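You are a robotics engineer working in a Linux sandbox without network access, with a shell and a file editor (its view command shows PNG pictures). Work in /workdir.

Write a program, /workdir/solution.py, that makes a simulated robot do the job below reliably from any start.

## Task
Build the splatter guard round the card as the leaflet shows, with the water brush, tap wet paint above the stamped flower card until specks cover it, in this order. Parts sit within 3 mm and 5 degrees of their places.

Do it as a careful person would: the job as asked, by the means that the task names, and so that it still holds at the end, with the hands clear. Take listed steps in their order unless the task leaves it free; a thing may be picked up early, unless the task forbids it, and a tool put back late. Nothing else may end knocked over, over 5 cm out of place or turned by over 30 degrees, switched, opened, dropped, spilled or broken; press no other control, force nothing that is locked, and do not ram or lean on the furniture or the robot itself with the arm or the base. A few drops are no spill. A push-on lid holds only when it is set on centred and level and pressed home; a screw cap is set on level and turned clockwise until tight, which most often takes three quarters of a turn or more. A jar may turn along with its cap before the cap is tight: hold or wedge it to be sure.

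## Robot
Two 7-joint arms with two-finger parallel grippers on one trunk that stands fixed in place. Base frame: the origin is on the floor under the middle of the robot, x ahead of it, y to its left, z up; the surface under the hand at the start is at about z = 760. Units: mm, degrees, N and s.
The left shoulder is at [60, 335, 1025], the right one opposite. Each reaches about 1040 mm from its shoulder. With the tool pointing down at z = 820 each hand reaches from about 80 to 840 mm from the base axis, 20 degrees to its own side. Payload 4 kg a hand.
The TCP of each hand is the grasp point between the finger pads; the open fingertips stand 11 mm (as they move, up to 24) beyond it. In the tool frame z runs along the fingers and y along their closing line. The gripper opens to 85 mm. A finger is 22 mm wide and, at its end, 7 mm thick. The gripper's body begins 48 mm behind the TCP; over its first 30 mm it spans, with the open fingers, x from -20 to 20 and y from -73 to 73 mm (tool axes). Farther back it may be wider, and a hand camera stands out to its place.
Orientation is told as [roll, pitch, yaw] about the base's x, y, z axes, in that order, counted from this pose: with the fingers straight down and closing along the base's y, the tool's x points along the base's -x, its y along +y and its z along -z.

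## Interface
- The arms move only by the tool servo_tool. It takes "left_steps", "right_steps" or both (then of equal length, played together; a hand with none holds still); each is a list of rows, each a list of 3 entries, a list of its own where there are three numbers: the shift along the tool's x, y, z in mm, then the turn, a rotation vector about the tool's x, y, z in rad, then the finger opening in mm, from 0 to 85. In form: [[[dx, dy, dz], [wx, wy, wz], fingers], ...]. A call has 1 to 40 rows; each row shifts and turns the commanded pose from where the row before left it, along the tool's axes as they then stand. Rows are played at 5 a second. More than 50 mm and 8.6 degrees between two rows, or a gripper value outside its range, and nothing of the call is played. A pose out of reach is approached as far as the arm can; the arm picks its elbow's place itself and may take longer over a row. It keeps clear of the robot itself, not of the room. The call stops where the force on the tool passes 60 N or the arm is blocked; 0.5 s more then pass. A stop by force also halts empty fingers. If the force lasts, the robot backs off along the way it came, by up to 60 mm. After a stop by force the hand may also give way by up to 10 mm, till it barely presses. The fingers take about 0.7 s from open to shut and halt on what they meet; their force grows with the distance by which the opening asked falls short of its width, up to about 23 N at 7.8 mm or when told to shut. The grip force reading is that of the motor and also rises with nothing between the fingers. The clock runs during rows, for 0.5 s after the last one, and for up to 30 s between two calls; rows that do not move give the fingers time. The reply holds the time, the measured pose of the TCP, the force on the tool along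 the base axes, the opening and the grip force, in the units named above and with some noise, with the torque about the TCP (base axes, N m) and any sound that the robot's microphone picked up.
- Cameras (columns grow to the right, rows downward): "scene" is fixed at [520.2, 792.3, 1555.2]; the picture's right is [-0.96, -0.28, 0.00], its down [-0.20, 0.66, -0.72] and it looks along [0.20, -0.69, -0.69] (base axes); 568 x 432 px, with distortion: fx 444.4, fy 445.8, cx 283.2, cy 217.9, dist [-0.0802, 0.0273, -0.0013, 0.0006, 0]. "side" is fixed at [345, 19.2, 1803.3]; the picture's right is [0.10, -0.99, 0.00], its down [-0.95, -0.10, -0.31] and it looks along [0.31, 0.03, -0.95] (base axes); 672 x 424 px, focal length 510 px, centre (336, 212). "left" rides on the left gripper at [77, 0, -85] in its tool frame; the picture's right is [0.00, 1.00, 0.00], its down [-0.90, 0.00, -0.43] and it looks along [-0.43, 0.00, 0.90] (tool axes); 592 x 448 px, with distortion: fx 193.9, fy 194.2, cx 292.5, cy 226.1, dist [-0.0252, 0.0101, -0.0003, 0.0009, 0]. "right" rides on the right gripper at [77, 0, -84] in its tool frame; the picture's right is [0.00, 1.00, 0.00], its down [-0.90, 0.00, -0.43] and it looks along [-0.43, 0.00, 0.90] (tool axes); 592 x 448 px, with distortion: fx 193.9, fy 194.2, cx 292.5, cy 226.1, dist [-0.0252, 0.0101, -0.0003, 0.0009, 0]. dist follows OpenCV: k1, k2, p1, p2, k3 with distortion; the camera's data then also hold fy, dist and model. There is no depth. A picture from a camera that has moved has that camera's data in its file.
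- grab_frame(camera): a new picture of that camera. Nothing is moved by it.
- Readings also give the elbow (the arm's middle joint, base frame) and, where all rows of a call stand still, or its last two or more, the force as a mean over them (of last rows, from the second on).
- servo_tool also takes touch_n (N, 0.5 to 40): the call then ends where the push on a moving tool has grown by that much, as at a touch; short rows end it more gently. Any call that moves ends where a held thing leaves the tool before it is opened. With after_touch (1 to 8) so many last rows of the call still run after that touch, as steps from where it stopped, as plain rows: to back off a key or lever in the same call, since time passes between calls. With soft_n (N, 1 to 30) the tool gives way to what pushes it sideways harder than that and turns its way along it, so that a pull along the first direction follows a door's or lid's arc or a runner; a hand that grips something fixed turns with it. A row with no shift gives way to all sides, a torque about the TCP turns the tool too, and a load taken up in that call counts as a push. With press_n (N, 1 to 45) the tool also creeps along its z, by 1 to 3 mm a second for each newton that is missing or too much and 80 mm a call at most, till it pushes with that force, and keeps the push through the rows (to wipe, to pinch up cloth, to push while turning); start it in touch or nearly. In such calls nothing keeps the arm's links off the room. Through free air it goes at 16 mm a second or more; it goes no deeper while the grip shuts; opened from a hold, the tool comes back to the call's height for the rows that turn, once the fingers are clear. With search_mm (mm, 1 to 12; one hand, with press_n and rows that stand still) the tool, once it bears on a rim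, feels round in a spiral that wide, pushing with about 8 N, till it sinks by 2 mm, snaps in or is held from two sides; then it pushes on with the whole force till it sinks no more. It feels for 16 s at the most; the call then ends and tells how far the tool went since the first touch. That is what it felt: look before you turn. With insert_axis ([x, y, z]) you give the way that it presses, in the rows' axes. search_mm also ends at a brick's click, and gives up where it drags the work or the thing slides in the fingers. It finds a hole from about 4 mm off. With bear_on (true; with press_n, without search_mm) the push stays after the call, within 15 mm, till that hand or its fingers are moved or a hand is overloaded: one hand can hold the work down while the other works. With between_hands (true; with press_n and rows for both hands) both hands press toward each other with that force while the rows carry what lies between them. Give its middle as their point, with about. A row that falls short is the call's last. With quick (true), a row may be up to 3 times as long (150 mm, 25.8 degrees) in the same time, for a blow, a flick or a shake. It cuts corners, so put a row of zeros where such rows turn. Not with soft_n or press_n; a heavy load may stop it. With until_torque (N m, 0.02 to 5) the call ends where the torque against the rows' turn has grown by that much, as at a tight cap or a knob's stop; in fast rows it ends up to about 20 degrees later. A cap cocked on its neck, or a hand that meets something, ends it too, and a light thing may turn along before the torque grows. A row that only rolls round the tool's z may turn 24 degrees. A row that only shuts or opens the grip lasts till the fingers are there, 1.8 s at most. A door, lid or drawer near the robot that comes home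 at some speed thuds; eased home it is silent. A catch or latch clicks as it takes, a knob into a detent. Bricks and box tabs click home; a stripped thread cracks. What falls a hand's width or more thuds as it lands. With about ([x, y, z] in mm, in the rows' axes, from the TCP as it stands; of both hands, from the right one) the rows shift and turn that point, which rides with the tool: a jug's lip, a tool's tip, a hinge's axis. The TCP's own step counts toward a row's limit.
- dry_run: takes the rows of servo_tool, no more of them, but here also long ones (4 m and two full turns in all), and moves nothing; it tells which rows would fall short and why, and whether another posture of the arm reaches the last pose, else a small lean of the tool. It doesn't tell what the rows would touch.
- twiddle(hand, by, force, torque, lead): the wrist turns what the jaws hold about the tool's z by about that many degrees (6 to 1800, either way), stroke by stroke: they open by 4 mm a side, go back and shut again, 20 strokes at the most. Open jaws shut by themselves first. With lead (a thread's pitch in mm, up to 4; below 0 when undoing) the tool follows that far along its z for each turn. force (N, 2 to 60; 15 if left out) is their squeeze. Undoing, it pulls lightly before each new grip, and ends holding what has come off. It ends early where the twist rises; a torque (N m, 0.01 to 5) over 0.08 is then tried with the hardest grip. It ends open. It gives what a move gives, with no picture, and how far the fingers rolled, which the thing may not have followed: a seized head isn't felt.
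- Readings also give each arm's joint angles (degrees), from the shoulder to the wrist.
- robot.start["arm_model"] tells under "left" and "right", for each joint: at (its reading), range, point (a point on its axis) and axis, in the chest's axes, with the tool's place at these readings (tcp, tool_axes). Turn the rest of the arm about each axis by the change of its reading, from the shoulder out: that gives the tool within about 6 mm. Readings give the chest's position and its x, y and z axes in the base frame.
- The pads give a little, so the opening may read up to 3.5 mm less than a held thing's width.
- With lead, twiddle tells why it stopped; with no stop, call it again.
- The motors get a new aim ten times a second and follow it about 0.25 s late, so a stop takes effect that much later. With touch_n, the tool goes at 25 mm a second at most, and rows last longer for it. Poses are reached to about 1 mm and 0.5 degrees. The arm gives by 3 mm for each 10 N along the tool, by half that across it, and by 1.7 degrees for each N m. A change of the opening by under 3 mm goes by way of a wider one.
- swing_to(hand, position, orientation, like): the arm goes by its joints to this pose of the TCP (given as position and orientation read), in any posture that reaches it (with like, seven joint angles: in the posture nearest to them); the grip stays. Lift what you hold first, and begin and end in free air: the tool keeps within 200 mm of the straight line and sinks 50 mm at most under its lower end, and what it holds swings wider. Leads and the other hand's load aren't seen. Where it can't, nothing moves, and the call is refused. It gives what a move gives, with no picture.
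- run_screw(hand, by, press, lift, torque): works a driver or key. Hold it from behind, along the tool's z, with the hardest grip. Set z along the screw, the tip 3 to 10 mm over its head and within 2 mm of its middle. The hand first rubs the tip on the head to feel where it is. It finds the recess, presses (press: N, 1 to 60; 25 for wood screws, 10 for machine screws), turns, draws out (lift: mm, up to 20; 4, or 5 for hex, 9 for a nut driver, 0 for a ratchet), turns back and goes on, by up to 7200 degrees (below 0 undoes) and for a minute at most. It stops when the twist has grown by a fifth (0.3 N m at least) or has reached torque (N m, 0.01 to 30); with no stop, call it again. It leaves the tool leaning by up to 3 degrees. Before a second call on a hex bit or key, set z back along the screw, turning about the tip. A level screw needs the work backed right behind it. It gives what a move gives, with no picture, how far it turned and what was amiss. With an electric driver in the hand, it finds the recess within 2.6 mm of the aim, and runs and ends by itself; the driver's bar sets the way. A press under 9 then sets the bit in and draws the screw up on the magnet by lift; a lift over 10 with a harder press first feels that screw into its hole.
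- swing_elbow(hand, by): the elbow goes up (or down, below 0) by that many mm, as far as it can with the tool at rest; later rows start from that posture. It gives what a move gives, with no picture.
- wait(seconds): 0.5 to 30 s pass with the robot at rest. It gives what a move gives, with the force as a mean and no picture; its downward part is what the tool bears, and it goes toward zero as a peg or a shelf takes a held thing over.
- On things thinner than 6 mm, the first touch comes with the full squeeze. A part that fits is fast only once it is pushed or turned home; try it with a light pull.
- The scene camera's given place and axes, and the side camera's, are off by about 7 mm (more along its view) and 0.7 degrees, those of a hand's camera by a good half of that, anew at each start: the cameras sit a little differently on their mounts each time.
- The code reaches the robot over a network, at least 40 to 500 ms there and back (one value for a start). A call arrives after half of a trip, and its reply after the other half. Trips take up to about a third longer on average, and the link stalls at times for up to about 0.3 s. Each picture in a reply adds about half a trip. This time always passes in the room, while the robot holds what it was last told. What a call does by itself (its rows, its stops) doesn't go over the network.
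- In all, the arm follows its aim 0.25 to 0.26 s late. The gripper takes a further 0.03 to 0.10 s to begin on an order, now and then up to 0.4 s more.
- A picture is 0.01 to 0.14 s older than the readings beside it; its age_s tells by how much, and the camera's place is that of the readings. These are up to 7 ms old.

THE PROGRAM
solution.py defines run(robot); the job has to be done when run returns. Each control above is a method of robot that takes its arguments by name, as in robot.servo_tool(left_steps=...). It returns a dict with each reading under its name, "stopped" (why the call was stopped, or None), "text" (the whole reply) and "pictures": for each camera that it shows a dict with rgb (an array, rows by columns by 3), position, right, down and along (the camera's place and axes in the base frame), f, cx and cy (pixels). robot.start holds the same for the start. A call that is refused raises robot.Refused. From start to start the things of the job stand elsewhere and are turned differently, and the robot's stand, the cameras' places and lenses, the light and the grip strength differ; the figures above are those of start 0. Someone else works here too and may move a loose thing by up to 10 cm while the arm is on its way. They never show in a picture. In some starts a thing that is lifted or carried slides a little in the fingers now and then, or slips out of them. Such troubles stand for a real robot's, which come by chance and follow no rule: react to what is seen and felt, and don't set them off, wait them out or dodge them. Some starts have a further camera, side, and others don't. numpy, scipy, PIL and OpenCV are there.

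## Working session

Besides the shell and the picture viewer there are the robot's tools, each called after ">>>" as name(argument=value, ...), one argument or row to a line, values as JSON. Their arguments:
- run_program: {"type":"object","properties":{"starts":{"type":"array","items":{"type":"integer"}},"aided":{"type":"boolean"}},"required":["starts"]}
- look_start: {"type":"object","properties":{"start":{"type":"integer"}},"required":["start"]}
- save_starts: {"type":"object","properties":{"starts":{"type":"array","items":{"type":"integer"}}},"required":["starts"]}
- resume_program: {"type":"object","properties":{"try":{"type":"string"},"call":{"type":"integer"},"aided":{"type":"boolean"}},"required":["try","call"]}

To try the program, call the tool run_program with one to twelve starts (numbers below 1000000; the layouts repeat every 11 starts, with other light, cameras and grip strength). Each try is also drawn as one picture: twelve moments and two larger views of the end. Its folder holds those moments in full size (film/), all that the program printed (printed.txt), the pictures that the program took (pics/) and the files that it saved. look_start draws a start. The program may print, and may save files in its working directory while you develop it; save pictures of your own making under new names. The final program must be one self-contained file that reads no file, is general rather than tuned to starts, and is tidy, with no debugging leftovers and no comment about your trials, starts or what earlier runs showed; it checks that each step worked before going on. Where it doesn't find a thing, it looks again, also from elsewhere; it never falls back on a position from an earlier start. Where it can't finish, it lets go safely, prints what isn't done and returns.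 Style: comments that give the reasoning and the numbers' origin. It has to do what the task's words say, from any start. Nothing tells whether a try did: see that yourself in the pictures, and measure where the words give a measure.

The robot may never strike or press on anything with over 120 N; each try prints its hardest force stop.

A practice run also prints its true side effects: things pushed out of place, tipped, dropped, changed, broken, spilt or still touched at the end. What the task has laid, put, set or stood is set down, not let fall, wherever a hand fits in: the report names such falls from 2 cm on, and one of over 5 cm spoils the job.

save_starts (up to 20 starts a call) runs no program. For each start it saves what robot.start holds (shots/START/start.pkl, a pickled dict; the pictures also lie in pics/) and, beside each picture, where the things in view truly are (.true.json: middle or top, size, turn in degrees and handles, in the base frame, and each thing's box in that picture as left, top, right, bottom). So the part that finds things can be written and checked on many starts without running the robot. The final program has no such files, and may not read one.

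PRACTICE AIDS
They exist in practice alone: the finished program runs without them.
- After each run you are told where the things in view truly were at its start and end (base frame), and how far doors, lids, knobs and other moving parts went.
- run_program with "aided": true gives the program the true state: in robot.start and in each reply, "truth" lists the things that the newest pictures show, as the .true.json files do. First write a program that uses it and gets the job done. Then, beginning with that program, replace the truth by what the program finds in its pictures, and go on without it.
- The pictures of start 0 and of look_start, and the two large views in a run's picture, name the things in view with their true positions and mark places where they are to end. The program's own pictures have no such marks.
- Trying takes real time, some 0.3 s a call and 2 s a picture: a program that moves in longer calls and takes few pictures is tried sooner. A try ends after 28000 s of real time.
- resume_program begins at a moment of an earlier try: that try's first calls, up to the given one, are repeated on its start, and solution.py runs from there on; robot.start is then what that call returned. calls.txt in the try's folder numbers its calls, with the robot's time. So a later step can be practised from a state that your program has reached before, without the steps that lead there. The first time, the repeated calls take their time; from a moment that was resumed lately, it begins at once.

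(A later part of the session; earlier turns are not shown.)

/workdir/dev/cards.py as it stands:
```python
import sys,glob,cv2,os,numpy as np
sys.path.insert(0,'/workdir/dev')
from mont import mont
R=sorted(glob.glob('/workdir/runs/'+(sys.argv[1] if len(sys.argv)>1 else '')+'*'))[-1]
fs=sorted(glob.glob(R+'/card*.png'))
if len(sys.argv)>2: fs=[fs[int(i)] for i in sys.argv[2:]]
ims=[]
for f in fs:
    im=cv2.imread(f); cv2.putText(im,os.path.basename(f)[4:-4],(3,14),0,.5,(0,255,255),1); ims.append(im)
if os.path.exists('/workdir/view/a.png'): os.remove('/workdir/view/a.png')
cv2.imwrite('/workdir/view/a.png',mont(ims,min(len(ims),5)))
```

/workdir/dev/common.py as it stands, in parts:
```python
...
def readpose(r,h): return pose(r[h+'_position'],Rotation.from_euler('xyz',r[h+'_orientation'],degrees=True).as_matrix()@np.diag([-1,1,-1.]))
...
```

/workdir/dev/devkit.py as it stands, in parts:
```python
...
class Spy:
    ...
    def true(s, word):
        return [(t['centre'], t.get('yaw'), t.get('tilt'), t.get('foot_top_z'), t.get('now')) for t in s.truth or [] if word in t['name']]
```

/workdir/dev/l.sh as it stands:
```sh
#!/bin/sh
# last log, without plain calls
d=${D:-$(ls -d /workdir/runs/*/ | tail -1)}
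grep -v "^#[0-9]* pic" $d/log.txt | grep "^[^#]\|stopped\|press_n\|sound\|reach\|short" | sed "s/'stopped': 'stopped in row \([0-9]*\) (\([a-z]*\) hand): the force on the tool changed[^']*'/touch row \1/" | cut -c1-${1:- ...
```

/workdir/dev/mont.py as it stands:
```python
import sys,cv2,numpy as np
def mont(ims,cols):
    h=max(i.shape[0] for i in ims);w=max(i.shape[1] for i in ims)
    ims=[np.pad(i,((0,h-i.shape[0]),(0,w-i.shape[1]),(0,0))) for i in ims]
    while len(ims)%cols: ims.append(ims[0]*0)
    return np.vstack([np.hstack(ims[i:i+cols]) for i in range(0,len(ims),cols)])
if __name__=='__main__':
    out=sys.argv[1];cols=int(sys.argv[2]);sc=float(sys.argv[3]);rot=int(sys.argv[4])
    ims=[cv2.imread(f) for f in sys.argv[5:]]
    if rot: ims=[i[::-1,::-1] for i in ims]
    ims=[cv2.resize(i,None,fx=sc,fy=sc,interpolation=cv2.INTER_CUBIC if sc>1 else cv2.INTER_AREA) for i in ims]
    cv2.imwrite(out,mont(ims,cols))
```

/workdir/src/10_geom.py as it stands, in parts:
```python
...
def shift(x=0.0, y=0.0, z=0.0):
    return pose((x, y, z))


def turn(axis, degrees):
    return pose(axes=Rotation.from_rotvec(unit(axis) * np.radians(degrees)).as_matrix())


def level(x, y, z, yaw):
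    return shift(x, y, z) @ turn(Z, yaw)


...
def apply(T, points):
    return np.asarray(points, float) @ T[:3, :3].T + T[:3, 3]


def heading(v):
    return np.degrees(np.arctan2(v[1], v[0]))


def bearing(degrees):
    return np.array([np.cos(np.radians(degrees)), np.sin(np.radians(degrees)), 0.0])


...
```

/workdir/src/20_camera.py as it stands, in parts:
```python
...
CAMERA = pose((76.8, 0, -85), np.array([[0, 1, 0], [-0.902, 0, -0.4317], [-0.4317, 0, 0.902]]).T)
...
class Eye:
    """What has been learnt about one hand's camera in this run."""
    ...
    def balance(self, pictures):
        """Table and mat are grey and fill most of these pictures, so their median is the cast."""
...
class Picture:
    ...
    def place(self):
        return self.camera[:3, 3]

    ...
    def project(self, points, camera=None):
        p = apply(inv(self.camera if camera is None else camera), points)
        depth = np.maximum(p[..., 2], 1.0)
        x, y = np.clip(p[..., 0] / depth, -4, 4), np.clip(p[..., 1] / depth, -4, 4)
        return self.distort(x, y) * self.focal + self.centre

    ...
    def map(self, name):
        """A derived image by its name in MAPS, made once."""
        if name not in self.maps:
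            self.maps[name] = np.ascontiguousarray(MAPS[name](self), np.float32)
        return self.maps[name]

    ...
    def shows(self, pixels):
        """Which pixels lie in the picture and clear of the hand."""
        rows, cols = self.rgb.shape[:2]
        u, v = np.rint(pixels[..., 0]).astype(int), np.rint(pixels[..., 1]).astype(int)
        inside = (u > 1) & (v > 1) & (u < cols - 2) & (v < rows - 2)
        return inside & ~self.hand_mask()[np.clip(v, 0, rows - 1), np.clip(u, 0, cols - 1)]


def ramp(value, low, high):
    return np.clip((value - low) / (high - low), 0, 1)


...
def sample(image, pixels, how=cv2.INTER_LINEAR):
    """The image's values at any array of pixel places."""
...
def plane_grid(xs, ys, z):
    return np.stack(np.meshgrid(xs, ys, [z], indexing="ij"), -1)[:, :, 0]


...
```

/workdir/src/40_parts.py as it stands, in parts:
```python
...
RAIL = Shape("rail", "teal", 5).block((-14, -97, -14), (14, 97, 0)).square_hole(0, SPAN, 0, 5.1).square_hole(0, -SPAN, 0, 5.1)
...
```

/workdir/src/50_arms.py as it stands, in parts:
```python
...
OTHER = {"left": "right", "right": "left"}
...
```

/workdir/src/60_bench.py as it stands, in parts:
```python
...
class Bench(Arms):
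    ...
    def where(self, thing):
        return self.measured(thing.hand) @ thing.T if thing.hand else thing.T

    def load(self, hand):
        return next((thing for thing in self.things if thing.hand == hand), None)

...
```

>>> resume_program(
  try="040_start3",
  call=19,
  aided=true,
)

```text
start 3: the program ran to its end; ended at 261 s after 105 calls; force stops 0; side effects: none; picture: runs/051_start3/film.png
truly, at the start (base frame, mm): grooved post middle [653.0, -344.0, 801.0], turned 88.0 degrees; long guard panel middle [591.0, -85.0, 805.0], turned 0.0 degrees; grooved post middle [608.0, -352.0, 801.0], turned -80.0 degrees; long guard panel middle [591.0, -123.0, 805.0], turned 0.0 degrees; short guard panel middle [587.0, -161.0, 798.0], turned 0.0 degrees; wooden guard brace middle [587.0, -250.0, 774.0], turned 0.0 degrees; wooden tapping rod middle [587.0, -286.0, 786.0], turned -90.0 degrees; water brush middle [610.0, 16.0, 770.0], turned 90.0 degrees; stamped flower card middle [643.0, 178.0, 763.0], its own corners [[535.0, 222.0, 763.0], [536.0, 133.0, 763.0], [752.0, 135.0, 763.0], [751.0, 223.0, 763.0]], 100% lying open; small project board middle [587.0, -185.0, 773.0], turned -90.0 degrees; water brush head middle [540.0, 16.0, 770.0], turned 90.0 degrees; sponge middle [745.0, -425.0, 776.0]; paper towel middle [775.0, -280.0, 760.0], its own corners [[721.0, -219.0, 760.0], [710.0, -329.0, 760.0], [829.0, -341.0, 760.0], [840.0, -232.0, 760.0]], 100% lying open; cutting mat middle [701.0, 250.0, 761.0], turned -90.0 degrees; rinse jar middle [800.0, -150.0, 801.0], turned -90.0 degrees
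truly, at the end (base frame, mm): grooved post middle [653.0, -344.0, 801.0], turned 88.0 degrees; long guard panel middle [591.0, -85.0, 805.0], turned 0.0 degrees; grooved post middle [608.0, -352.0, 801.0], turned -80.0 degrees; long guard panel middle [591.0, -123.0, 805.0], turned 0.0 degrees; short guard panel middle [587.0, -161.0, 798.0], turned 0.0 degrees; wooden guard brace middle [587.0, -250.0, 774.0], turned 0.0 degrees; wooden tapping rod middle [587.0, -286.0, 786.0], turned -90.0 degrees; water brush middle [729.0, 249.0, 770.0], turned 151.0 degrees; stamped flower card middle [643.0, 178.0, 763.0], its own corners [[535.0, 222.0, 763.0], [536.0, 133.0, 763.0], [752.0, 135.0, 763.0], [751.0, 223.0, 763.0]], 100% lying open; porcelain palette middle [620.0, 435.0, 771.0], turned -55.0 degrees; green guard rail middle [776.0, 179.0, 770.0], turned -90.0 degrees; cutting mat middle [701.0, 250.0, 761.0], turned -90.0 degrees; water brush head middle [763.0, 310.0, 769.0], turned 151.0 degrees; brush cover middle [856.0, -6.0, 771.0], turned 20.0 degrees; splatter guard leaflet middle [884.0, 260.0, 902.0], turned -90.0 degrees; rinse jar middle [800.0, -150.0, 801.0], turned -90.0 degrees
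truly, parts that move: water brush tuft turns from 0 (shut) to 65 (open) degrees: -1.3 at the start, -1.9 to 0 on the way, -0.1 at the end
```

```bash
cd /workdir; dev/l.sh 250; python3 dev/cards.py 051 1 3 6 8 9
```

```text
SAVED b call 5
 blots [] all 0 NEW 0 grip -17.2 off -0.5 angle 1
      tuft 0.75 4.5
shake (-55, 10, 130) 84 84 n 8 w 85 at 67 {'pitch': 0, 'roll': 15} dt 1.4 [grip -20.7 off 4.5 angle 6] 
    blots [] all 42 NEW 42 mean [-35.  -6.  16.] sd [46. 18. 10.] grip -20.4 off 3.3 angle 5
      tuft 0.73 4.7
shake (0, 10, 130) 78 78 n 8 w 85 at 67 {'pitch': 0, 'roll': 15} dt 1.4 [grip -22.6 off 6.8 angle 7] 
    blots [] all 69 NEW 29 mean [-5. -1. 16.] sd [26. 20.  9.] grip -22.5 off 7.9 angle 8
      tuft 0.63 4.1
shake (50, 15, 130) 84 84 n 8 w 85 at 67 {'pitch': 0, 'roll': 15} dt 1.4 [grip -24.4 off 9.7 angle 5] 
    blots [] all 72 NEW 4 mean [13. 13.  7.] sd [61. 14.  5.] grip -23.5 off 9.9 angle 7
      tuft 0.56 4.6
reseat grip -24.9 off 9.5 angle 6 -> grip -17.2 off 3.9 angle 2
 blots [] all 72 NEW 0 grip -17.5 off 4.7 angle 3
      tuft 0.64 3.3
shake (-30, 10, 130) 84 84 n 8 w 85 at 67 {'pitch': 0, 'roll': 15} dt 1.4 [grip -18.7 off 13.0 angle 14] 
    blots [] all 90 NEW 18 mean [-25.  -9.  24.] sd [16. 19. 15.] grip -18.3 off 13.1 angle 14
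      tuft 0.76 3.3
#64 t175.2  L13 [599.2, 300.9, 908.1] F[0.3, 0.0, -0.4] w11.2 q[-74, 102, -77, 107, -10, 22, 102] R13 [646.5, 223.0, 883.7] F[-0.8, -0.7, -4.3] w84.9 q[22, 71, -46, 91, -18, -58, -39] {'quick': 1.0} {'stopped': 'stopped in row 7 (left hand): the held
shake (25, 10, 130) 90 90 n 8 w 85 at 67 {'pitch': 0, 'roll': 15} dt -0.7 [grip -20.7 off -33.1 angle 13] stopped in row 7 (left hand): the held thing left the tool; the commanded pose is now the measured one
    blots [] all 100 NEW 10 mean [50. 27. 18.] sd [30. 11. 14.] grip -37.0 off -16.6 angle -9
#76 t200.3  R4 [644.7, 51.6, 906.1] F[0.3, -2.4, -0.5] w40.5  {'stopped': 'stopped in row 2 (right hand): the arm was blocked (hand on the other arm);', 'stops so far': '1'} 
reseat grip -154.6 off -32.3 angle 8 -> grip -203.9 off -49.1 angle 8
 blots [] all 103 NEW 2 mean [71. 33.  4.] sd [8. 3. 0.] grip -33.7 off -17.8 angle -9
shake (-55, 10, 130) 84 84 n 8 w 85 at 78 {'pitch': 0, 'roll': 15} dt 0.7 [grip -65.3 off 1.5 angle 13] 
    blots [] all 102 NEW 1 mean [65. 38. 10.] sd [0. 0. 0.] grip -32.3 off -18.2 angle -9
shake (50, 10, 130) 78 78 n 8 w 85 at 50 {'pitch': 0, 'roll': 15} dt 1.5 [grip -12.0 off -21.4 angle 13] 
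    blots [] all 99 NEW 0 grip -32.5 off -18.0 angle -9
SAVED c call 105
```

```bash
cd /workdir; python3 dev/cards.py 051 1 2 3 5; python3 - <<'EOF'
import cv2,glob,numpy as np
a=cv2.imread('/workdir/view/a.png'); b=cv2.imread(sorted(glob.glob('/workdir/runs/048_start3/card*.png'))[2])
cv2.imwrite('/workdir/view/a.png',np.hstack([a,b]))
EOF
grep "^#" runs/051_start3/log.txt | sed -n '10,16p' | cut -c1-260
```

```text
#10 t58.5  L12 [511.2, 299.0, 893.9] F[0.0, 0.1, -0.2] w13.2 q[-86, 104, -73, 119, -1, 19, 98] R12 [487.9, 168.7, 917.7] F[-0.8, -0.5, 0.3] w85.2 q[43, 52, -25, 120, -28, -74, -67] {'quick': 1.0}  
#11 t59.8  R3 [567.9, 224.4, 892.8] F[-0.7, -0.1, -0.2] w85.2   
#12 t63.8  L13 [511.3, 297.2, 895.3] F[0.2, -0.1, 0.3] w13.2 q[-85, 104, -73, 119, 0, 19, 97] R13 [566.6, 224.5, 892.4] F[0.0, 0.1, 0.1] w85.2 q[41, 59, -23, 102, -24, -62, -63] {'quick': 1.0}  
#13 pic right 
#14 t65.3  R3 [487.9, 167.4, 918.2] F[0.8, 1.1, -0.9] w85.2   
#15 t69.5  L17 [532.3, 319.1, 833.3] F[-0.4, 0.2, -0.2] w13.2 q[-72, 71, -63, 126, -2, -4, 89] R17 [642.3, 118.6, 859.9] F[-0.7, -0.4, 1.3] w0.1 q[15, 66, -44, 47, 21, 61, 51] {'quick': 1.0}  
#16 t71.7  R4 [644.3, 117.9, 800.8] F[0.0, -0.2, 0.0] w0.1   
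```

View /workdir/view/a.png

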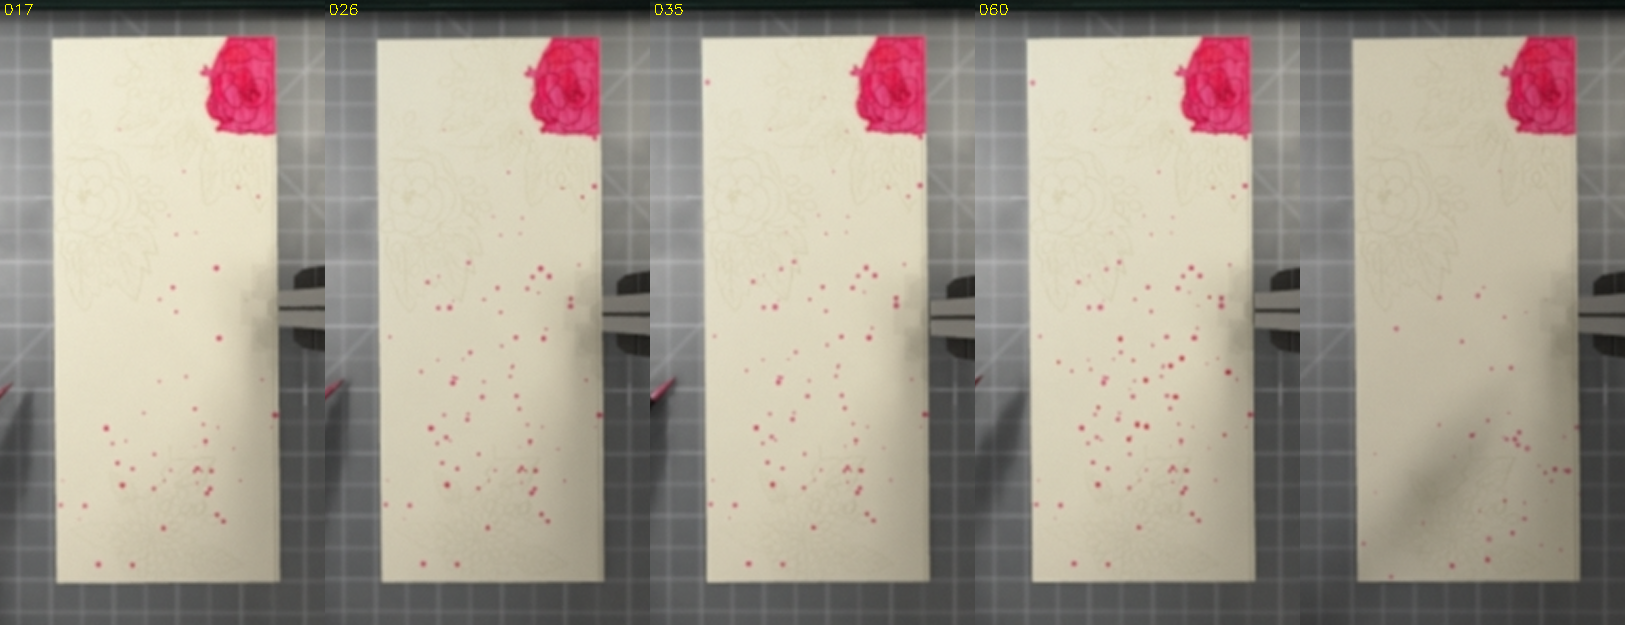

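```bash
cd /workdir; cat > src/35_search.py <<'EOF'

# ---------------------------------------------------------------- searching for things

class Relief:
    """Where several pictures agree on an edge or a colour, in level layers over a part of the table.

    Each picture is laid onto each layer. Only what truly lies at that height
    comes to the same place from all sides, so shadows and print don't count.
    """

    HEADINGS = 8

    def __init__(self, pictures, low, high, step=2.0):
        self.pictures, self.step = pictures, step
        self.xs, self.ys = np.arange(low[0], high[0], step), np.arange(low[1], high[1], step)
        self.edges = functools.lru_cache(maxsize=None)(self.edges)
        self.colour = functools.lru_cache(maxsize=None)(self.colour)

    def agreed(self, z, name, measure):
        grid = plane_grid(self.xs, self.ys, z)
        total, count = 0, 0
        for picture in self.pictures:
            at = picture.project(grid)
            # A flat line of sight smears the layer and is often blocked.
            steep = (picture.place[2] - z) / np.linalg.norm(grid - picture.place, axis=2)
            weight = (picture.shows(at) * ramp(steep, 0.25, 0.6)).astype(np.float32)
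            total, count = total + weight * measure(sample(picture.map(name), at)), count + weight
        return total / np.maximum(count, min(len(self.pictures), 3) / 1.5)

    def edges(self, z):
        def by_heading(plan):
            dx, dy = (cv2.Sobel(plan, -1, *order, scale=1 / 8) for order in ((0, 1), (1, 0)))
            xx, xy, yy = (dx * dx).mean(2), (dx * dy).mean(2), (dy * dy).mean(2)
            across = [np.sqrt(np.abs(s * s * xx - 2 * s * c * xy + c * c * yy))
                      for c, s, _ in np.float32([bearing(180 * k / self.HEADINGS) for k in range(self.HEADINGS)])]
            return np.array([ramp(a - 1.5 * across[k - self.HEADINGS // 2], 0.005, 0.04) for k, a in enumerate(across)])

        return self.agreed(z, "log", by_heading) ** 2

    def colour(self, z, name):
        return self.agreed(z, name, lambda plan: plan)

    def mean_at(self, layers, points):
        """For each place on the table, the mean of the layers at the points' offsets from it."""
        total = np.zeros((len(self.xs), len(self.ys)), np.float32)
        for layer, (i, j) in zip(layers, np.rint(points[:, :2] / self.step).astype(int)):
            there = layer[max(i, 0):i if i < 0 else None, max(j, 0):j if j < 0 else None]
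            total[max(-i, 0):, max(-j, 0):][:there.shape[0], :there.shape[1]] += there
        return total / len(points)

    def likeness(self, shape, T):
        """How well the shape, at the height and turn of T, fits each place."""
        e = shape.edges
        along, first, second = (e[:, k:k + 3] @ T[:3, :3].T for k in (3, 6, 9))
        on_top = np.choose(e[:, 12].astype(int), [np.maximum(first[:, 2], second[:, 2]) > 0.6,
                                                  first[:, 2] * second[:, 2] < 0, first[:, 2] > 0.6])
        chosen = np.flatnonzero(on_top & (np.abs(along[:, 2]) < 0.75))
        chosen = chosen[np.linspace(0, len(chosen) - 1, min(len(chosen), 48)).astype(int)]
        points = apply(T, e[chosen, :3])
        heights = 3 * np.rint(points[:, 2] / 3)
        ways = np.rint(heading(along[chosen].T) * self.HEADINGS / 180).astype(int) % self.HEADINGS
        score = self.mean_at([self.edges(z)[k] for z, k in zip(heights, ways)], points)
        if shape.colour != "any":
            score *= self.mean_at([self.colour(z, shape.colour) for z in heights[::3]], 0.7 * points[::3]) ** 2
        return score

    def candidates(self, shape, rest, yaws, count):
        """The likeliest (score, pose) of a shape that rests as `rest` does, turned by one of the yaws."""
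        best, which = 0, 0
        for yaw in yaws:
            score = self.likeness(shape, turn(Z, yaw) @ rest)
            best, which = np.maximum(best, score), np.where(score > best, yaw, which)
        peaks = np.argwhere((best == ndimage.maximum_filter(best, round(14 / self.step) | 1)) & (best > 0.02))
        peaks = peaks[np.argsort(-best[tuple(peaks.T)])[:count]]
        return [(float(best[i, j]), level(self.xs[i], self.ys[j], 0, which[i, j]) @ rest) for i, j in peaks]
EOF
cat > dev/t_rail.py <<'EOF'
exec(open('/workdir/dev/common.py').read())
import json
for d in sorted(glob.glob('/workdir/shots/*'),key=lambda s:int(s.split('/')[-1])):
    r=pickle.load(open(d+'/start.pkl','rb')); ps=[]
    for h in OTHER:
        e=Eye(); p=Picture(r['pictures'][h],e,85,[],readpose(r,h)@CAMERA); e.balance([p]); ps.append(p)
    tr=[t for f in glob.glob(d+'/pics/*.true.json') for t in (lambda x:x if isinstance(x,list) else x['things'])(json.load(open(f)))]
    m=[t for t in tr if 'cutting mat' in t['name']][0]['centre']
    t0=time.time(); R=Relief(ps,(500,-350),(1050,650),5); c=R.candidates(RAIL,shift(z=777),range(-45,46,3),3)
    print(d.split('/')[-1],[(round(s,2),(T[:2,3]-[m[0]+75,m[1]-71]).round().tolist(),round(heading(T[:3,0]))) for s,T in c],round(time.time()-t0,1))
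EOF
python3 dev/t_rail.py
```

```text
0 [(0.25, [9.0, 26.0], 0), (0.24, [9.0, 11.0], 0), (0.22, [9.0, 1.0], 0)] 0.2Traceback (most recent call last):
  File "/workdir/dev/t_rail.py", line 8, in <module>
    m=[t for t in tr if 'cutting mat' in t['name']][0]['centre']
      ~~~~~~~~~~~~~~~~~~~~~~~~~~~~~~~~~~~~~~~~~~~~~^^^
IndexError: list index out of range
```

```bash
cd /workdir; ls; ls src dev; wc -l src/*.py dev/*.py; cat src/10_geom.py src/20_camera.py
```

```text
__pycache__
dev
pics
runs
shots
solution.py
src
start0
view
dev:
base0.py
br.py
cam0.py
card.py
cards.py
common.py
devkit.py
job_a.py
l.sh
lab.py
lib1.py
main_a.py
mk.sh
mont.py
mot1.py
pics.py
t1.py
t_cal.py
t_cal2.py
t_cal3.py
t_col.py
t_dim.py
t_dim2.py
t_rail.py
t_z.py
truths.py
tuft.py

src:
10_geom.py
20_camera.py
30_shape.py
35_search.py
40_parts.py
50_arms.py
55_grasps.py
60_bench.py
   110 src/10_geom.py
   270 src/20_camera.py
   178 src/30_shape.py
    75 src/35_search.py
    71 src/40_parts.py
   164 src/50_arms.py
    68 src/55_grasps.py
   234 src/60_bench.py
    37 dev/base0.py
    82 dev/br.py
    16 dev/cam0.py
    11 dev/card.py
    11 dev/cards.py
    36 dev/common.py
    33 dev/devkit.py
    98 dev/job_a.py
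    98 dev/lab.py
   163 dev/lib1.py
    11 dev/main_a.py
    12 dev/mont.py
    55 dev/mot1.py
    11 dev/pics.py
    17 dev/t1.py
    12 dev/t_cal.py
    27 dev/t_cal2.py
     6 dev/t_cal3.py
    15 dev/t_col.py
    65 dev/t_dim.py
    27 dev/t_dim2.py
    10 dev/t_rail.py
    16 dev/t_z.py
     9 dev/truths.py
     6 dev/tuft.py
  2054 total
import collections
import functools
import itertools

import cv2
import numpy as np
from scipy import ndimage, optimize
from scipy.spatial.transform import Rotation

# ---------------------------------------------------------------- geometry
# Lengths are mm, angles degrees, poses 4 x 4 matrices in the base frame.

X, Y, Z = np.eye(3)


class Trouble(Exception):
    """A step did not work out; the text tells which."""


def unit(v):
    v = np.asarray(v, float)
    return v / np.maximum(np.linalg.norm(v, axis=-1, keepdims=True), 1e-12)


def pose(place=(0, 0, 0), axes=None):
    T = np.eye(4)
    T[:3, 3] = place
    if axes is not None:
        T[:3, :3] = axes
    return T


def shift(x=0.0, y=0.0, z=0.0):
    return pose((x, y, z))


def turn(axis, degrees):
    return pose(axes=Rotation.from_rotvec(unit(axis) * np.radians(degrees)).as_matrix())


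def level(x, y, z, yaw):
    return shift(x, y, z) @ turn(Z, yaw)


def nudge(v):
    """The small motion with shift v[:3] and rotation vector v[3:] (degrees)."""
    return pose(v[:3], Rotation.from_rotvec(np.radians(v[3:6])).as_matrix())


def as_nudge(T):
    return np.r_[T[:3, 3], np.degrees(Rotation.from_matrix(T[:3, :3]).as_rotvec())]


def inv(T):
    return pose(-T[:3, :3].T @ T[:3, 3], T[:3, :3].T)


def apply(T, points):
    return np.asarray(points, float) @ T[:3, :3].T + T[:3, 3]


def heading(v):
    return np.degrees(np.arctan2(v[1], v[0]))


def bearing(degrees):
    return np.array([np.cos(np.radians(degrees)), np.sin(np.radians(degrees)), 0.0])


def wrap(degrees, period=360.0):
    return (degrees + period / 2) % period - period / 2


def angle(a, b):
    return np.degrees(np.arccos(np.clip(unit(a) @ unit(b), -1, 1)))


def apart(A, B):
    """Distance and angle between two poses."""
    v = as_nudge(inv(A) @ B)
    return np.linalg.norm(v[:3]), np.linalg.norm(v[3:])


# A tool pose is told by its lean from straight down and its twist about the
# upright. Twist 0 has the camera on the far side, which is the middle of the
# last joint's range; moves that keep the twist continuous never wind it up.
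DOWN = pose(axes=np.diag([1.0, -1.0, -1.0]))


def leaning(place, lean, twist):
    return shift(*place) @ nudge(np.r_[0, 0, 0, lean[0], lean[1], 0]) @ turn(Z, twist) @ DOWN


def tool(place, tilt=0.0, toward=0.0, twist=0.0):
    """The pose whose fingers point `tilt` off straight down, to the heading `toward`."""
    return leaning(place, tilt * bearing(toward - 90), twist)


def lean_and_twist(T):
    lean = unit(np.cross(-Z, T[:3, 2])) * angle(-Z, T[:3, 2])
    upright = Rotation.from_rotvec(-np.radians(lean)).apply(T[:3, 0].copy())
    return lean[:2], heading(upright)


def jaws(place, along, closing):
    """The tool pose with the fingers along one direction, closing along another."""
    z = unit(along)
    y = unit(closing - z * (z @ closing))
    return pose(place, np.column_stack([np.cross(y, z), y, z]))


# ---------------------------------------------------------------- the hand's shape

TABLE = 760.0        # height of the table, as the task gives it
MAT = TABLE + 3      # top of the cutting mat
SHOULDER = {"left": np.array([60.0, 332.0, 1025.0]), "right": np.array([60.0, -332.0, 1025.0])}
WRIST = 310.0        # from the TCP back to the wrist's middle (arm model)
CAMERA = pose((76.8, 0, -85), np.array([[0, 1, 0], [-0.902, 0, -0.4317], [-0.4317, 0, 0.902]]).T)


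def fingertip(opening):
    """How far the fingertips stand beyond the TCP: they swing on an arc from 11 to 24."""
    return float(np.interp(opening, [0, 28, 45, 59, 72, 85], [24.3, 23.5, 21.8, 19.3, 15.8, 11.0]))


@functools.lru_cache(maxsize=None)
def hand_boxes(opening, slices=1):
    """Boxes (low corner, high corner) in the tool frame that enclose the hand.

    Pads and body follow the task's figures, the links and the rest the hand's
    outline in the other hand's camera. More slices follow the links more closely.
    """
    g, t = opening / 2, fingertip(opening)
    crank = np.radians(39 - 0.54 * opening)
    knuckle = np.array([30.6 + 31.7 * np.cos(crank), -83.5 + 31.7 * np.sin(crank)])
    side = [((-11, g, t - 38), (11, g + 7, t)), ((-8, g + 7, t - 40), (8, g + 12.5, t - 7))]
    for a, b, half in (((g + 7.5, t - 44.5), (g + 25.5, t - 51), 13.5), ((g + 25.5, t - 51), knuckle, 13.5),
                       ((13.2, -77.5), (g + 7.5, t - 44.5), 19.5)):
        joints = np.linspace(a, b, slices + 1)
        side += [((-half, *(np.minimum(p, q) - 5.5)), (half, *(np.maximum(p, q) + 5.5))) for p, q in zip(joints, joints[1:])]
    boxes = side + [((x0, -y1, z0), (x1, -y0, z1)) for (x0, y0, z0), (x1, y1, z1) in side]
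    return np.array(boxes + [((-20, -knuckle[0] - 5.5, -100), (20, knuckle[0] + 5.5, -63)),
                             ((-38, -38, -240), (38, 38, -80)),
                             ((-47, -47, -355), (47, 47, -240)),
                             ((-56, -16, -125), (-35, 16, -78)),
                             ((35, -48, -180), (86, 48, -128)),
                             ((60, -16, -120), (100, 16, -79))], float)


def finger_boxes(opening):
    """The part of the hand that its own camera sees."""
    return hand_boxes(opening, 4)[:-5]


def ray_hits(origin, points, boxes, short=0.0):
    """Which lines of sight from origin to the points enter a box over `short` before they end."""
    d = points - origin
    length = np.linalg.norm(d, axis=-1)
    enter, leave = -np.inf, np.inf
    for k in range(3):
        rate = 1 / np.where(np.abs(d[:, k]) < 1e-9, 1e-9, d[:, k])
        a, b = np.outer(boxes[:, 0, k] - origin[k], rate), np.outer(boxes[:, 1, k] - origin[k], rate)
        enter, leave = np.maximum(enter, np.minimum(a, b)), np.minimum(leave, np.maximum(a, b))
    return ((enter < leave) & (leave > 0) & (enter * length < length - short)).any(0)


# ---------------------------------------------------------------- pictures

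class Eye:
    """What has been learnt about one hand's camera in this run."""

    def __init__(self):
        self.mount = np.eye(4)      # from its stated place to its true one
        self.gain = np.ones(3, np.float32)      # undoes its colour cast
        self.hand_masks = {}

    def balance(self, pictures):
        """Table and mat are grey and fill most of these pictures, so their median is the cast."""
        logs = np.concatenate([np.log(p.rgb[::4, ::4].reshape(-1, 3) + 1) for p in pictures])
        logs = logs[(logs.min(1) > np.log(70)) & (logs.max(1) < np.log(235))]
        tint = logs - logs.mean(1, keepdims=True)
        cast = np.median(tint, 0)
        cast = np.median(tint[np.linalg.norm(tint - cast, axis=1) < 0.1], 0)
        self.gain = np.exp(-cast).astype(np.float32)


def stated_camera(data):
    axes = np.column_stack([data["right"], data["down"], data["along"]])
    return pose(data["position"], Rotation.from_matrix(axes).as_matrix())


class Picture:
    def __init__(self, data, eye, opening, hands=(), stated=None):
        self.eye, self.opening = eye, opening
        self.hands = list(hands)        # (pose, boxes) of each hand at that moment: they hide things
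        self.rgb = np.ascontiguousarray(data["rgb"], np.float32)
        self.maps = {}
        self.stated = stated_camera(data) if stated is None else stated
        self.focal = np.array([data["f"], data.get("fy", data["f"])])
        self.centre = np.array([data["cx"], data["cy"]]) - 0.5      # stated from the corner of pixel 0
        self.dist = np.asarray(data.get("dist", np.zeros(5)), float)

    @property
    def camera(self):
        return self.stated @ self.eye.mount

    @property
    def place(self):
        return self.camera[:3, 3]

    def distort(self, x, y):
        k1, k2, p1, p2, k3 = self.dist
        r = np.minimum(x * x + y * y, 6.0)
        return np.stack([x * k + 2 * p1 * x * y + p2 * (r + 2 * x * x),
                         y * k + 2 * p2 * x * y + p1 * (r + 2 * y * y)], -1)

    def project(self, points, camera=None):
        p = apply(inv(self.camera if camera is None else camera), points)
        depth = np.maximum(p[..., 2], 1.0)
        x, y = np.clip(p[..., 0] / depth, -4, 4), np.clip(p[..., 1] / depth, -4, 4)
        return self.distort(x, y) * self.focal + self.centre

    def rays(self, pixels, camera=None):
        want = (np.asarray(pixels, float) - self.centre) / self.focal
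        xy = want.copy()
        for _ in range(5):
            xy += want - self.distort(xy[..., 0], xy[..., 1])
        axes = (self.camera if camera is None else camera)[:3, :3]
        return unit(np.concatenate([xy, np.ones_like(xy[..., :1])], -1)) @ axes.T

    def map(self, name):
        """A derived image by its name in MAPS, made once."""
        if name not in self.maps:
            self.maps[name] = np.ascontiguousarray(MAPS[name](self), np.float32)
        return self.maps[name]

    def hand_mask(self):
        """The pixels that the camera's own hand may cover."""
        key = round(self.opening / 2)
        if key not in self.eye.hand_masks:
            rows, cols = self.rgb.shape[:2]
            grid = np.stack(np.meshgrid(np.arange(0.5, cols, 2), np.arange(0.5, rows, 2)), -1)
            camera = CAMERA @ self.eye.mount
            far = camera[:3, 3] + 400 * self.rays(grid.reshape(-1, 2), camera)
            boxes = finger_boxes(self.opening) + np.array([[-2.5], [2.5]])
            mask = ray_hits(camera[:3, 3], far, boxes).reshape(grid.shape[:2]).astype(np.uint8)
            self.eye.hand_masks[key] = cv2.resize(mask, (cols, rows), interpolation=cv2.INTER_NEAREST) > 0
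        return self.eye.hand_masks[key]

    def shows(self, pixels):
        """Which pixels lie in the picture and clear of the hand."""
        rows, cols = self.rgb.shape[:2]
        u, v = np.rint(pixels[..., 0]).astype(int), np.rint(pixels[..., 1]).astype(int)
        inside = (u > 1) & (v > 1) & (u < cols - 2) & (v < rows - 2)
        return inside & ~self.hand_mask()[np.clip(v, 0, rows - 1), np.clip(u, 0, cols - 1)]


def ramp(value, low, high):
    return np.clip((value - low) / (high - low), 0, 1)


# Colours are told by log ratios, which shade and exposure hardly change.
# warm (red over blue): wood and board 0.5 to 0.9, card 0.2, table 0, panels about -0.2.
# green (over the mean of red and blue): rail and knobs over 0.2, pink paint far below 0.
MAPS = {
    "balanced": lambda p: p.rgb * p.eye.gain,
    "log": lambda p: np.log(cv2.GaussianBlur(p.map("balanced"), (0, 0), 0.7) + 6),
    "light": lambda p: p.map("log").mean(2),
    "warm": lambda p: p.map("log") @ np.float32([1, 0, -1]),
    "green": lambda p: p.map("log") @ np.float32([-0.5, 1, -0.5]),
    "channels": lambda p: cv2.GaussianBlur(p.map("balanced"), (0, 0), 0.5) @ np.float32(
        [[0.3, 0.9, -0.6], [0.5, 0, 1.2], [0.2, -0.9, -0.6]]),
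    "wood": lambda p: ramp(p.map("warm"), 0.25, 0.45) * ramp(p.map("green"), 0.3, 0.2) * ramp(p.map("green"), -0.15, -0.05),
    "teal": lambda p: ramp(p.map("green") - 0.5 * p.map("warm"), 0.2, 0.33) * ramp(p.map("green"), 0.08, 0.14),
    "any": lambda p: np.ones(p.rgb.shape[:2]),
}


def sample(image, pixels, how=cv2.INTER_LINEAR):
    """The image's values at any array of pixel places."""
    flat = np.asarray(pixels, np.float32).reshape(-1, 2)
    padded = np.zeros((len(flat) // 1024 + 1, 1024, 2), np.float32)     # remap takes maps under 32767 a side
    padded.reshape(-1, 2)[:len(flat)] = flat
    out = cv2.remap(image, padded, None, how, borderMode=cv2.BORDER_REPLICATE)
    return out.reshape(-1, *image.shape[2:])[:len(flat)].reshape(*np.shape(pixels)[:-1], *image.shape[2:])


def plane_grid(xs, ys, z):
    return np.stack(np.meshgrid(xs, ys, [z], indexing="ij"), -1)[:, :, 0]


def meet(origins, rays, weights):
    """The points nearest to bundles of rays; the arrays run over views, then points."""
    across = (np.eye(3) - rays[..., :, None] * rays[..., None, :]) * weights[..., None, None]
    pull = (across @ origins[:, None, :, None]).sum(0)
    return np.linalg.solve(across.sum(0) + 1e-9 * np.eye(3), pull)[..., 0]


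# ---------------------------------------------------------------- camera calibration
# A hand camera sits some 4 mm off its stated place, and the joints of the
# guard have under 1 mm of play. The mount is found by asking that marks on the
# table, seen from several sides, stay in one place.

def track_marks(pictures, marks, reach, unique):
    """Match a level patch round each mark from the first picture into the others."""
    half = 12 if unique else 8
    patch = plane_grid(np.arange(-half, half + 1), np.arange(-half, half + 1), 0)
    span = np.arange(-half - reach, half + reach + 1)
    window = plane_grid(span, span, 0)
    pixels = np.zeros((len(pictures), len(marks), 2))
    seen = np.zeros(pixels.shape[:2], bool)
    pixels[0], seen[0] = pictures[0].project(marks), True
    templates = sample(pictures[0].rgb.mean(2), pictures[0].project(marks[:, None, None] + patch), cv2.INTER_CUBIC)
    for k, picture in enumerate(pictures[1:], 1):
        at = picture.project(marks[:, None, None] + window)
        windows = sample(picture.rgb.mean(2), at, cv2.INTER_CUBIC)
        clear = picture.shows(at[:, reach:-reach:4, reach:-reach:4]).all((1, 2))
        offsets = np.zeros_like(marks)
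        for i in np.flatnonzero(clear):
            c = cv2.matchTemplate(windows[i], templates[i], cv2.TM_CCOEFF_NORMED)
            a, b = np.unravel_index(c.argmax(), c.shape)
            if c[a, b] < 0.8 or not (0 < a < 2 * reach and 0 < b < 2 * reach):
                continue
            if unique:      # the mat's grid repeats, so a wide search needs a peak that stands alone
                rest = c.copy()
                rest[max(a - 4, 0):a + 5, max(b - 4, 0):b + 5] = -1
                if 1 - rest.max() < 1.5 * (1 - c[a, b]) + 0.03:
                    continue
            n = c[a - 1:a + 2, b - 1:b + 2].astype(float)
            mixed = (n[0, 0] + n[2, 2] - n[0, 2] - n[2, 0]) / 4
            bend = -np.array([[n[0, 1] - 2 * n[1, 1] + n[2, 1], mixed], [mixed, n[1, 0] - 2 * n[1, 1] + n[1, 2]]])
            if np.linalg.eigvalsh(bend)[0] > 0.012:
                step = np.linalg.solve(bend, [(n[2, 1] - n[0, 1]) / 2, (n[1, 2] - n[1, 0]) / 2])
                offsets[i, :2], seen[k, i] = np.array([a, b]) - reach + step, True
        pixels[k] = picture.project(marks + offsets)
    keep = seen.sum(0) >= 3
    return pixels[:, keep], seen[:, keep]


def calibrate(pictures, middle):
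    """Set the camera's mount; returns the number of marks that agree and their misfit in pixels."""
    eye = pictures[0].eye
    span = np.arange(-220, 221)
    grid = plane_grid(middle[0] + span, middle[1] + span, MAT)
    at = pictures[0].project(grid)
    views = sum(p.shows(p.project(grid[::4, ::4])).astype(np.uint8) for p in pictures)
    usable = pictures[0].shows(at) & (cv2.resize(views, grid.shape[1::-1]) >= 3)
    usable = cv2.erode(usable.astype(np.uint8), np.ones((21, 21), np.uint8))
    plan = cv2.GaussianBlur(np.sqrt(sample(pictures[0].rgb.mean(2), at)), (0, 0), 1.2)
    corners = cv2.goodFeaturesToTrack(plan, 400, 0.002, 9, mask=usable, blockSize=7)
    if corners is None:
        return 0, np.inf
    corners = corners[:, 0].astype(int)
    marks = grid[corners[:, 1], corners[:, 0]]

    def misfit(v):
        cameras = [p.stated @ nudge(v) for p in pictures]
        rays = np.array([r @ c[:3, :3].T for r, c in zip(own_rays, cameras)])
        points = meet(np.array([c[:3, 3] for c in cameras]), rays, seen.astype(float))
        return (np.array([p.project(points, c) for p, c in zip(pictures, cameras)]) - pixels) * seen[..., None], points[:, 2]

    def residuals(v):       # most marks lie on the mat, which steadies the scale
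        off, heights = misfit(v)
        return np.r_[off[seen].ravel(), 0.1 * (heights - MAT), scale * v / spread]

    v = np.zeros(6)
    spread = np.array([3, 3, 7, 0.3, 0.3, 0.3])      # the stated size of the mount's error
    for reach, unique, scale in ((24, True, 1.0), (4, False, 0.3), (2, False, 0.2)):
        eye.mount = nudge(v)
        pixels, seen = track_marks(pictures, marks, reach, unique)
        if seen.shape[1] < 4:
            return 0, np.inf
        own_rays = [p.rays(q, np.eye(4)) for p, q in zip(pictures, pixels)]
        for loss in ("soft_l1", "cauchy"):
            v = optimize.least_squares(residuals, v, loss=loss, f_scale=scale, x_scale=spread, max_nfev=25).x
    eye.mount = nudge(v)
    eye.hand_masks.clear()
    worst = np.linalg.norm(misfit(v)[0], axis=2).max(0)
    return int((worst < 0.7).sum()), float(np.median(worst))
```

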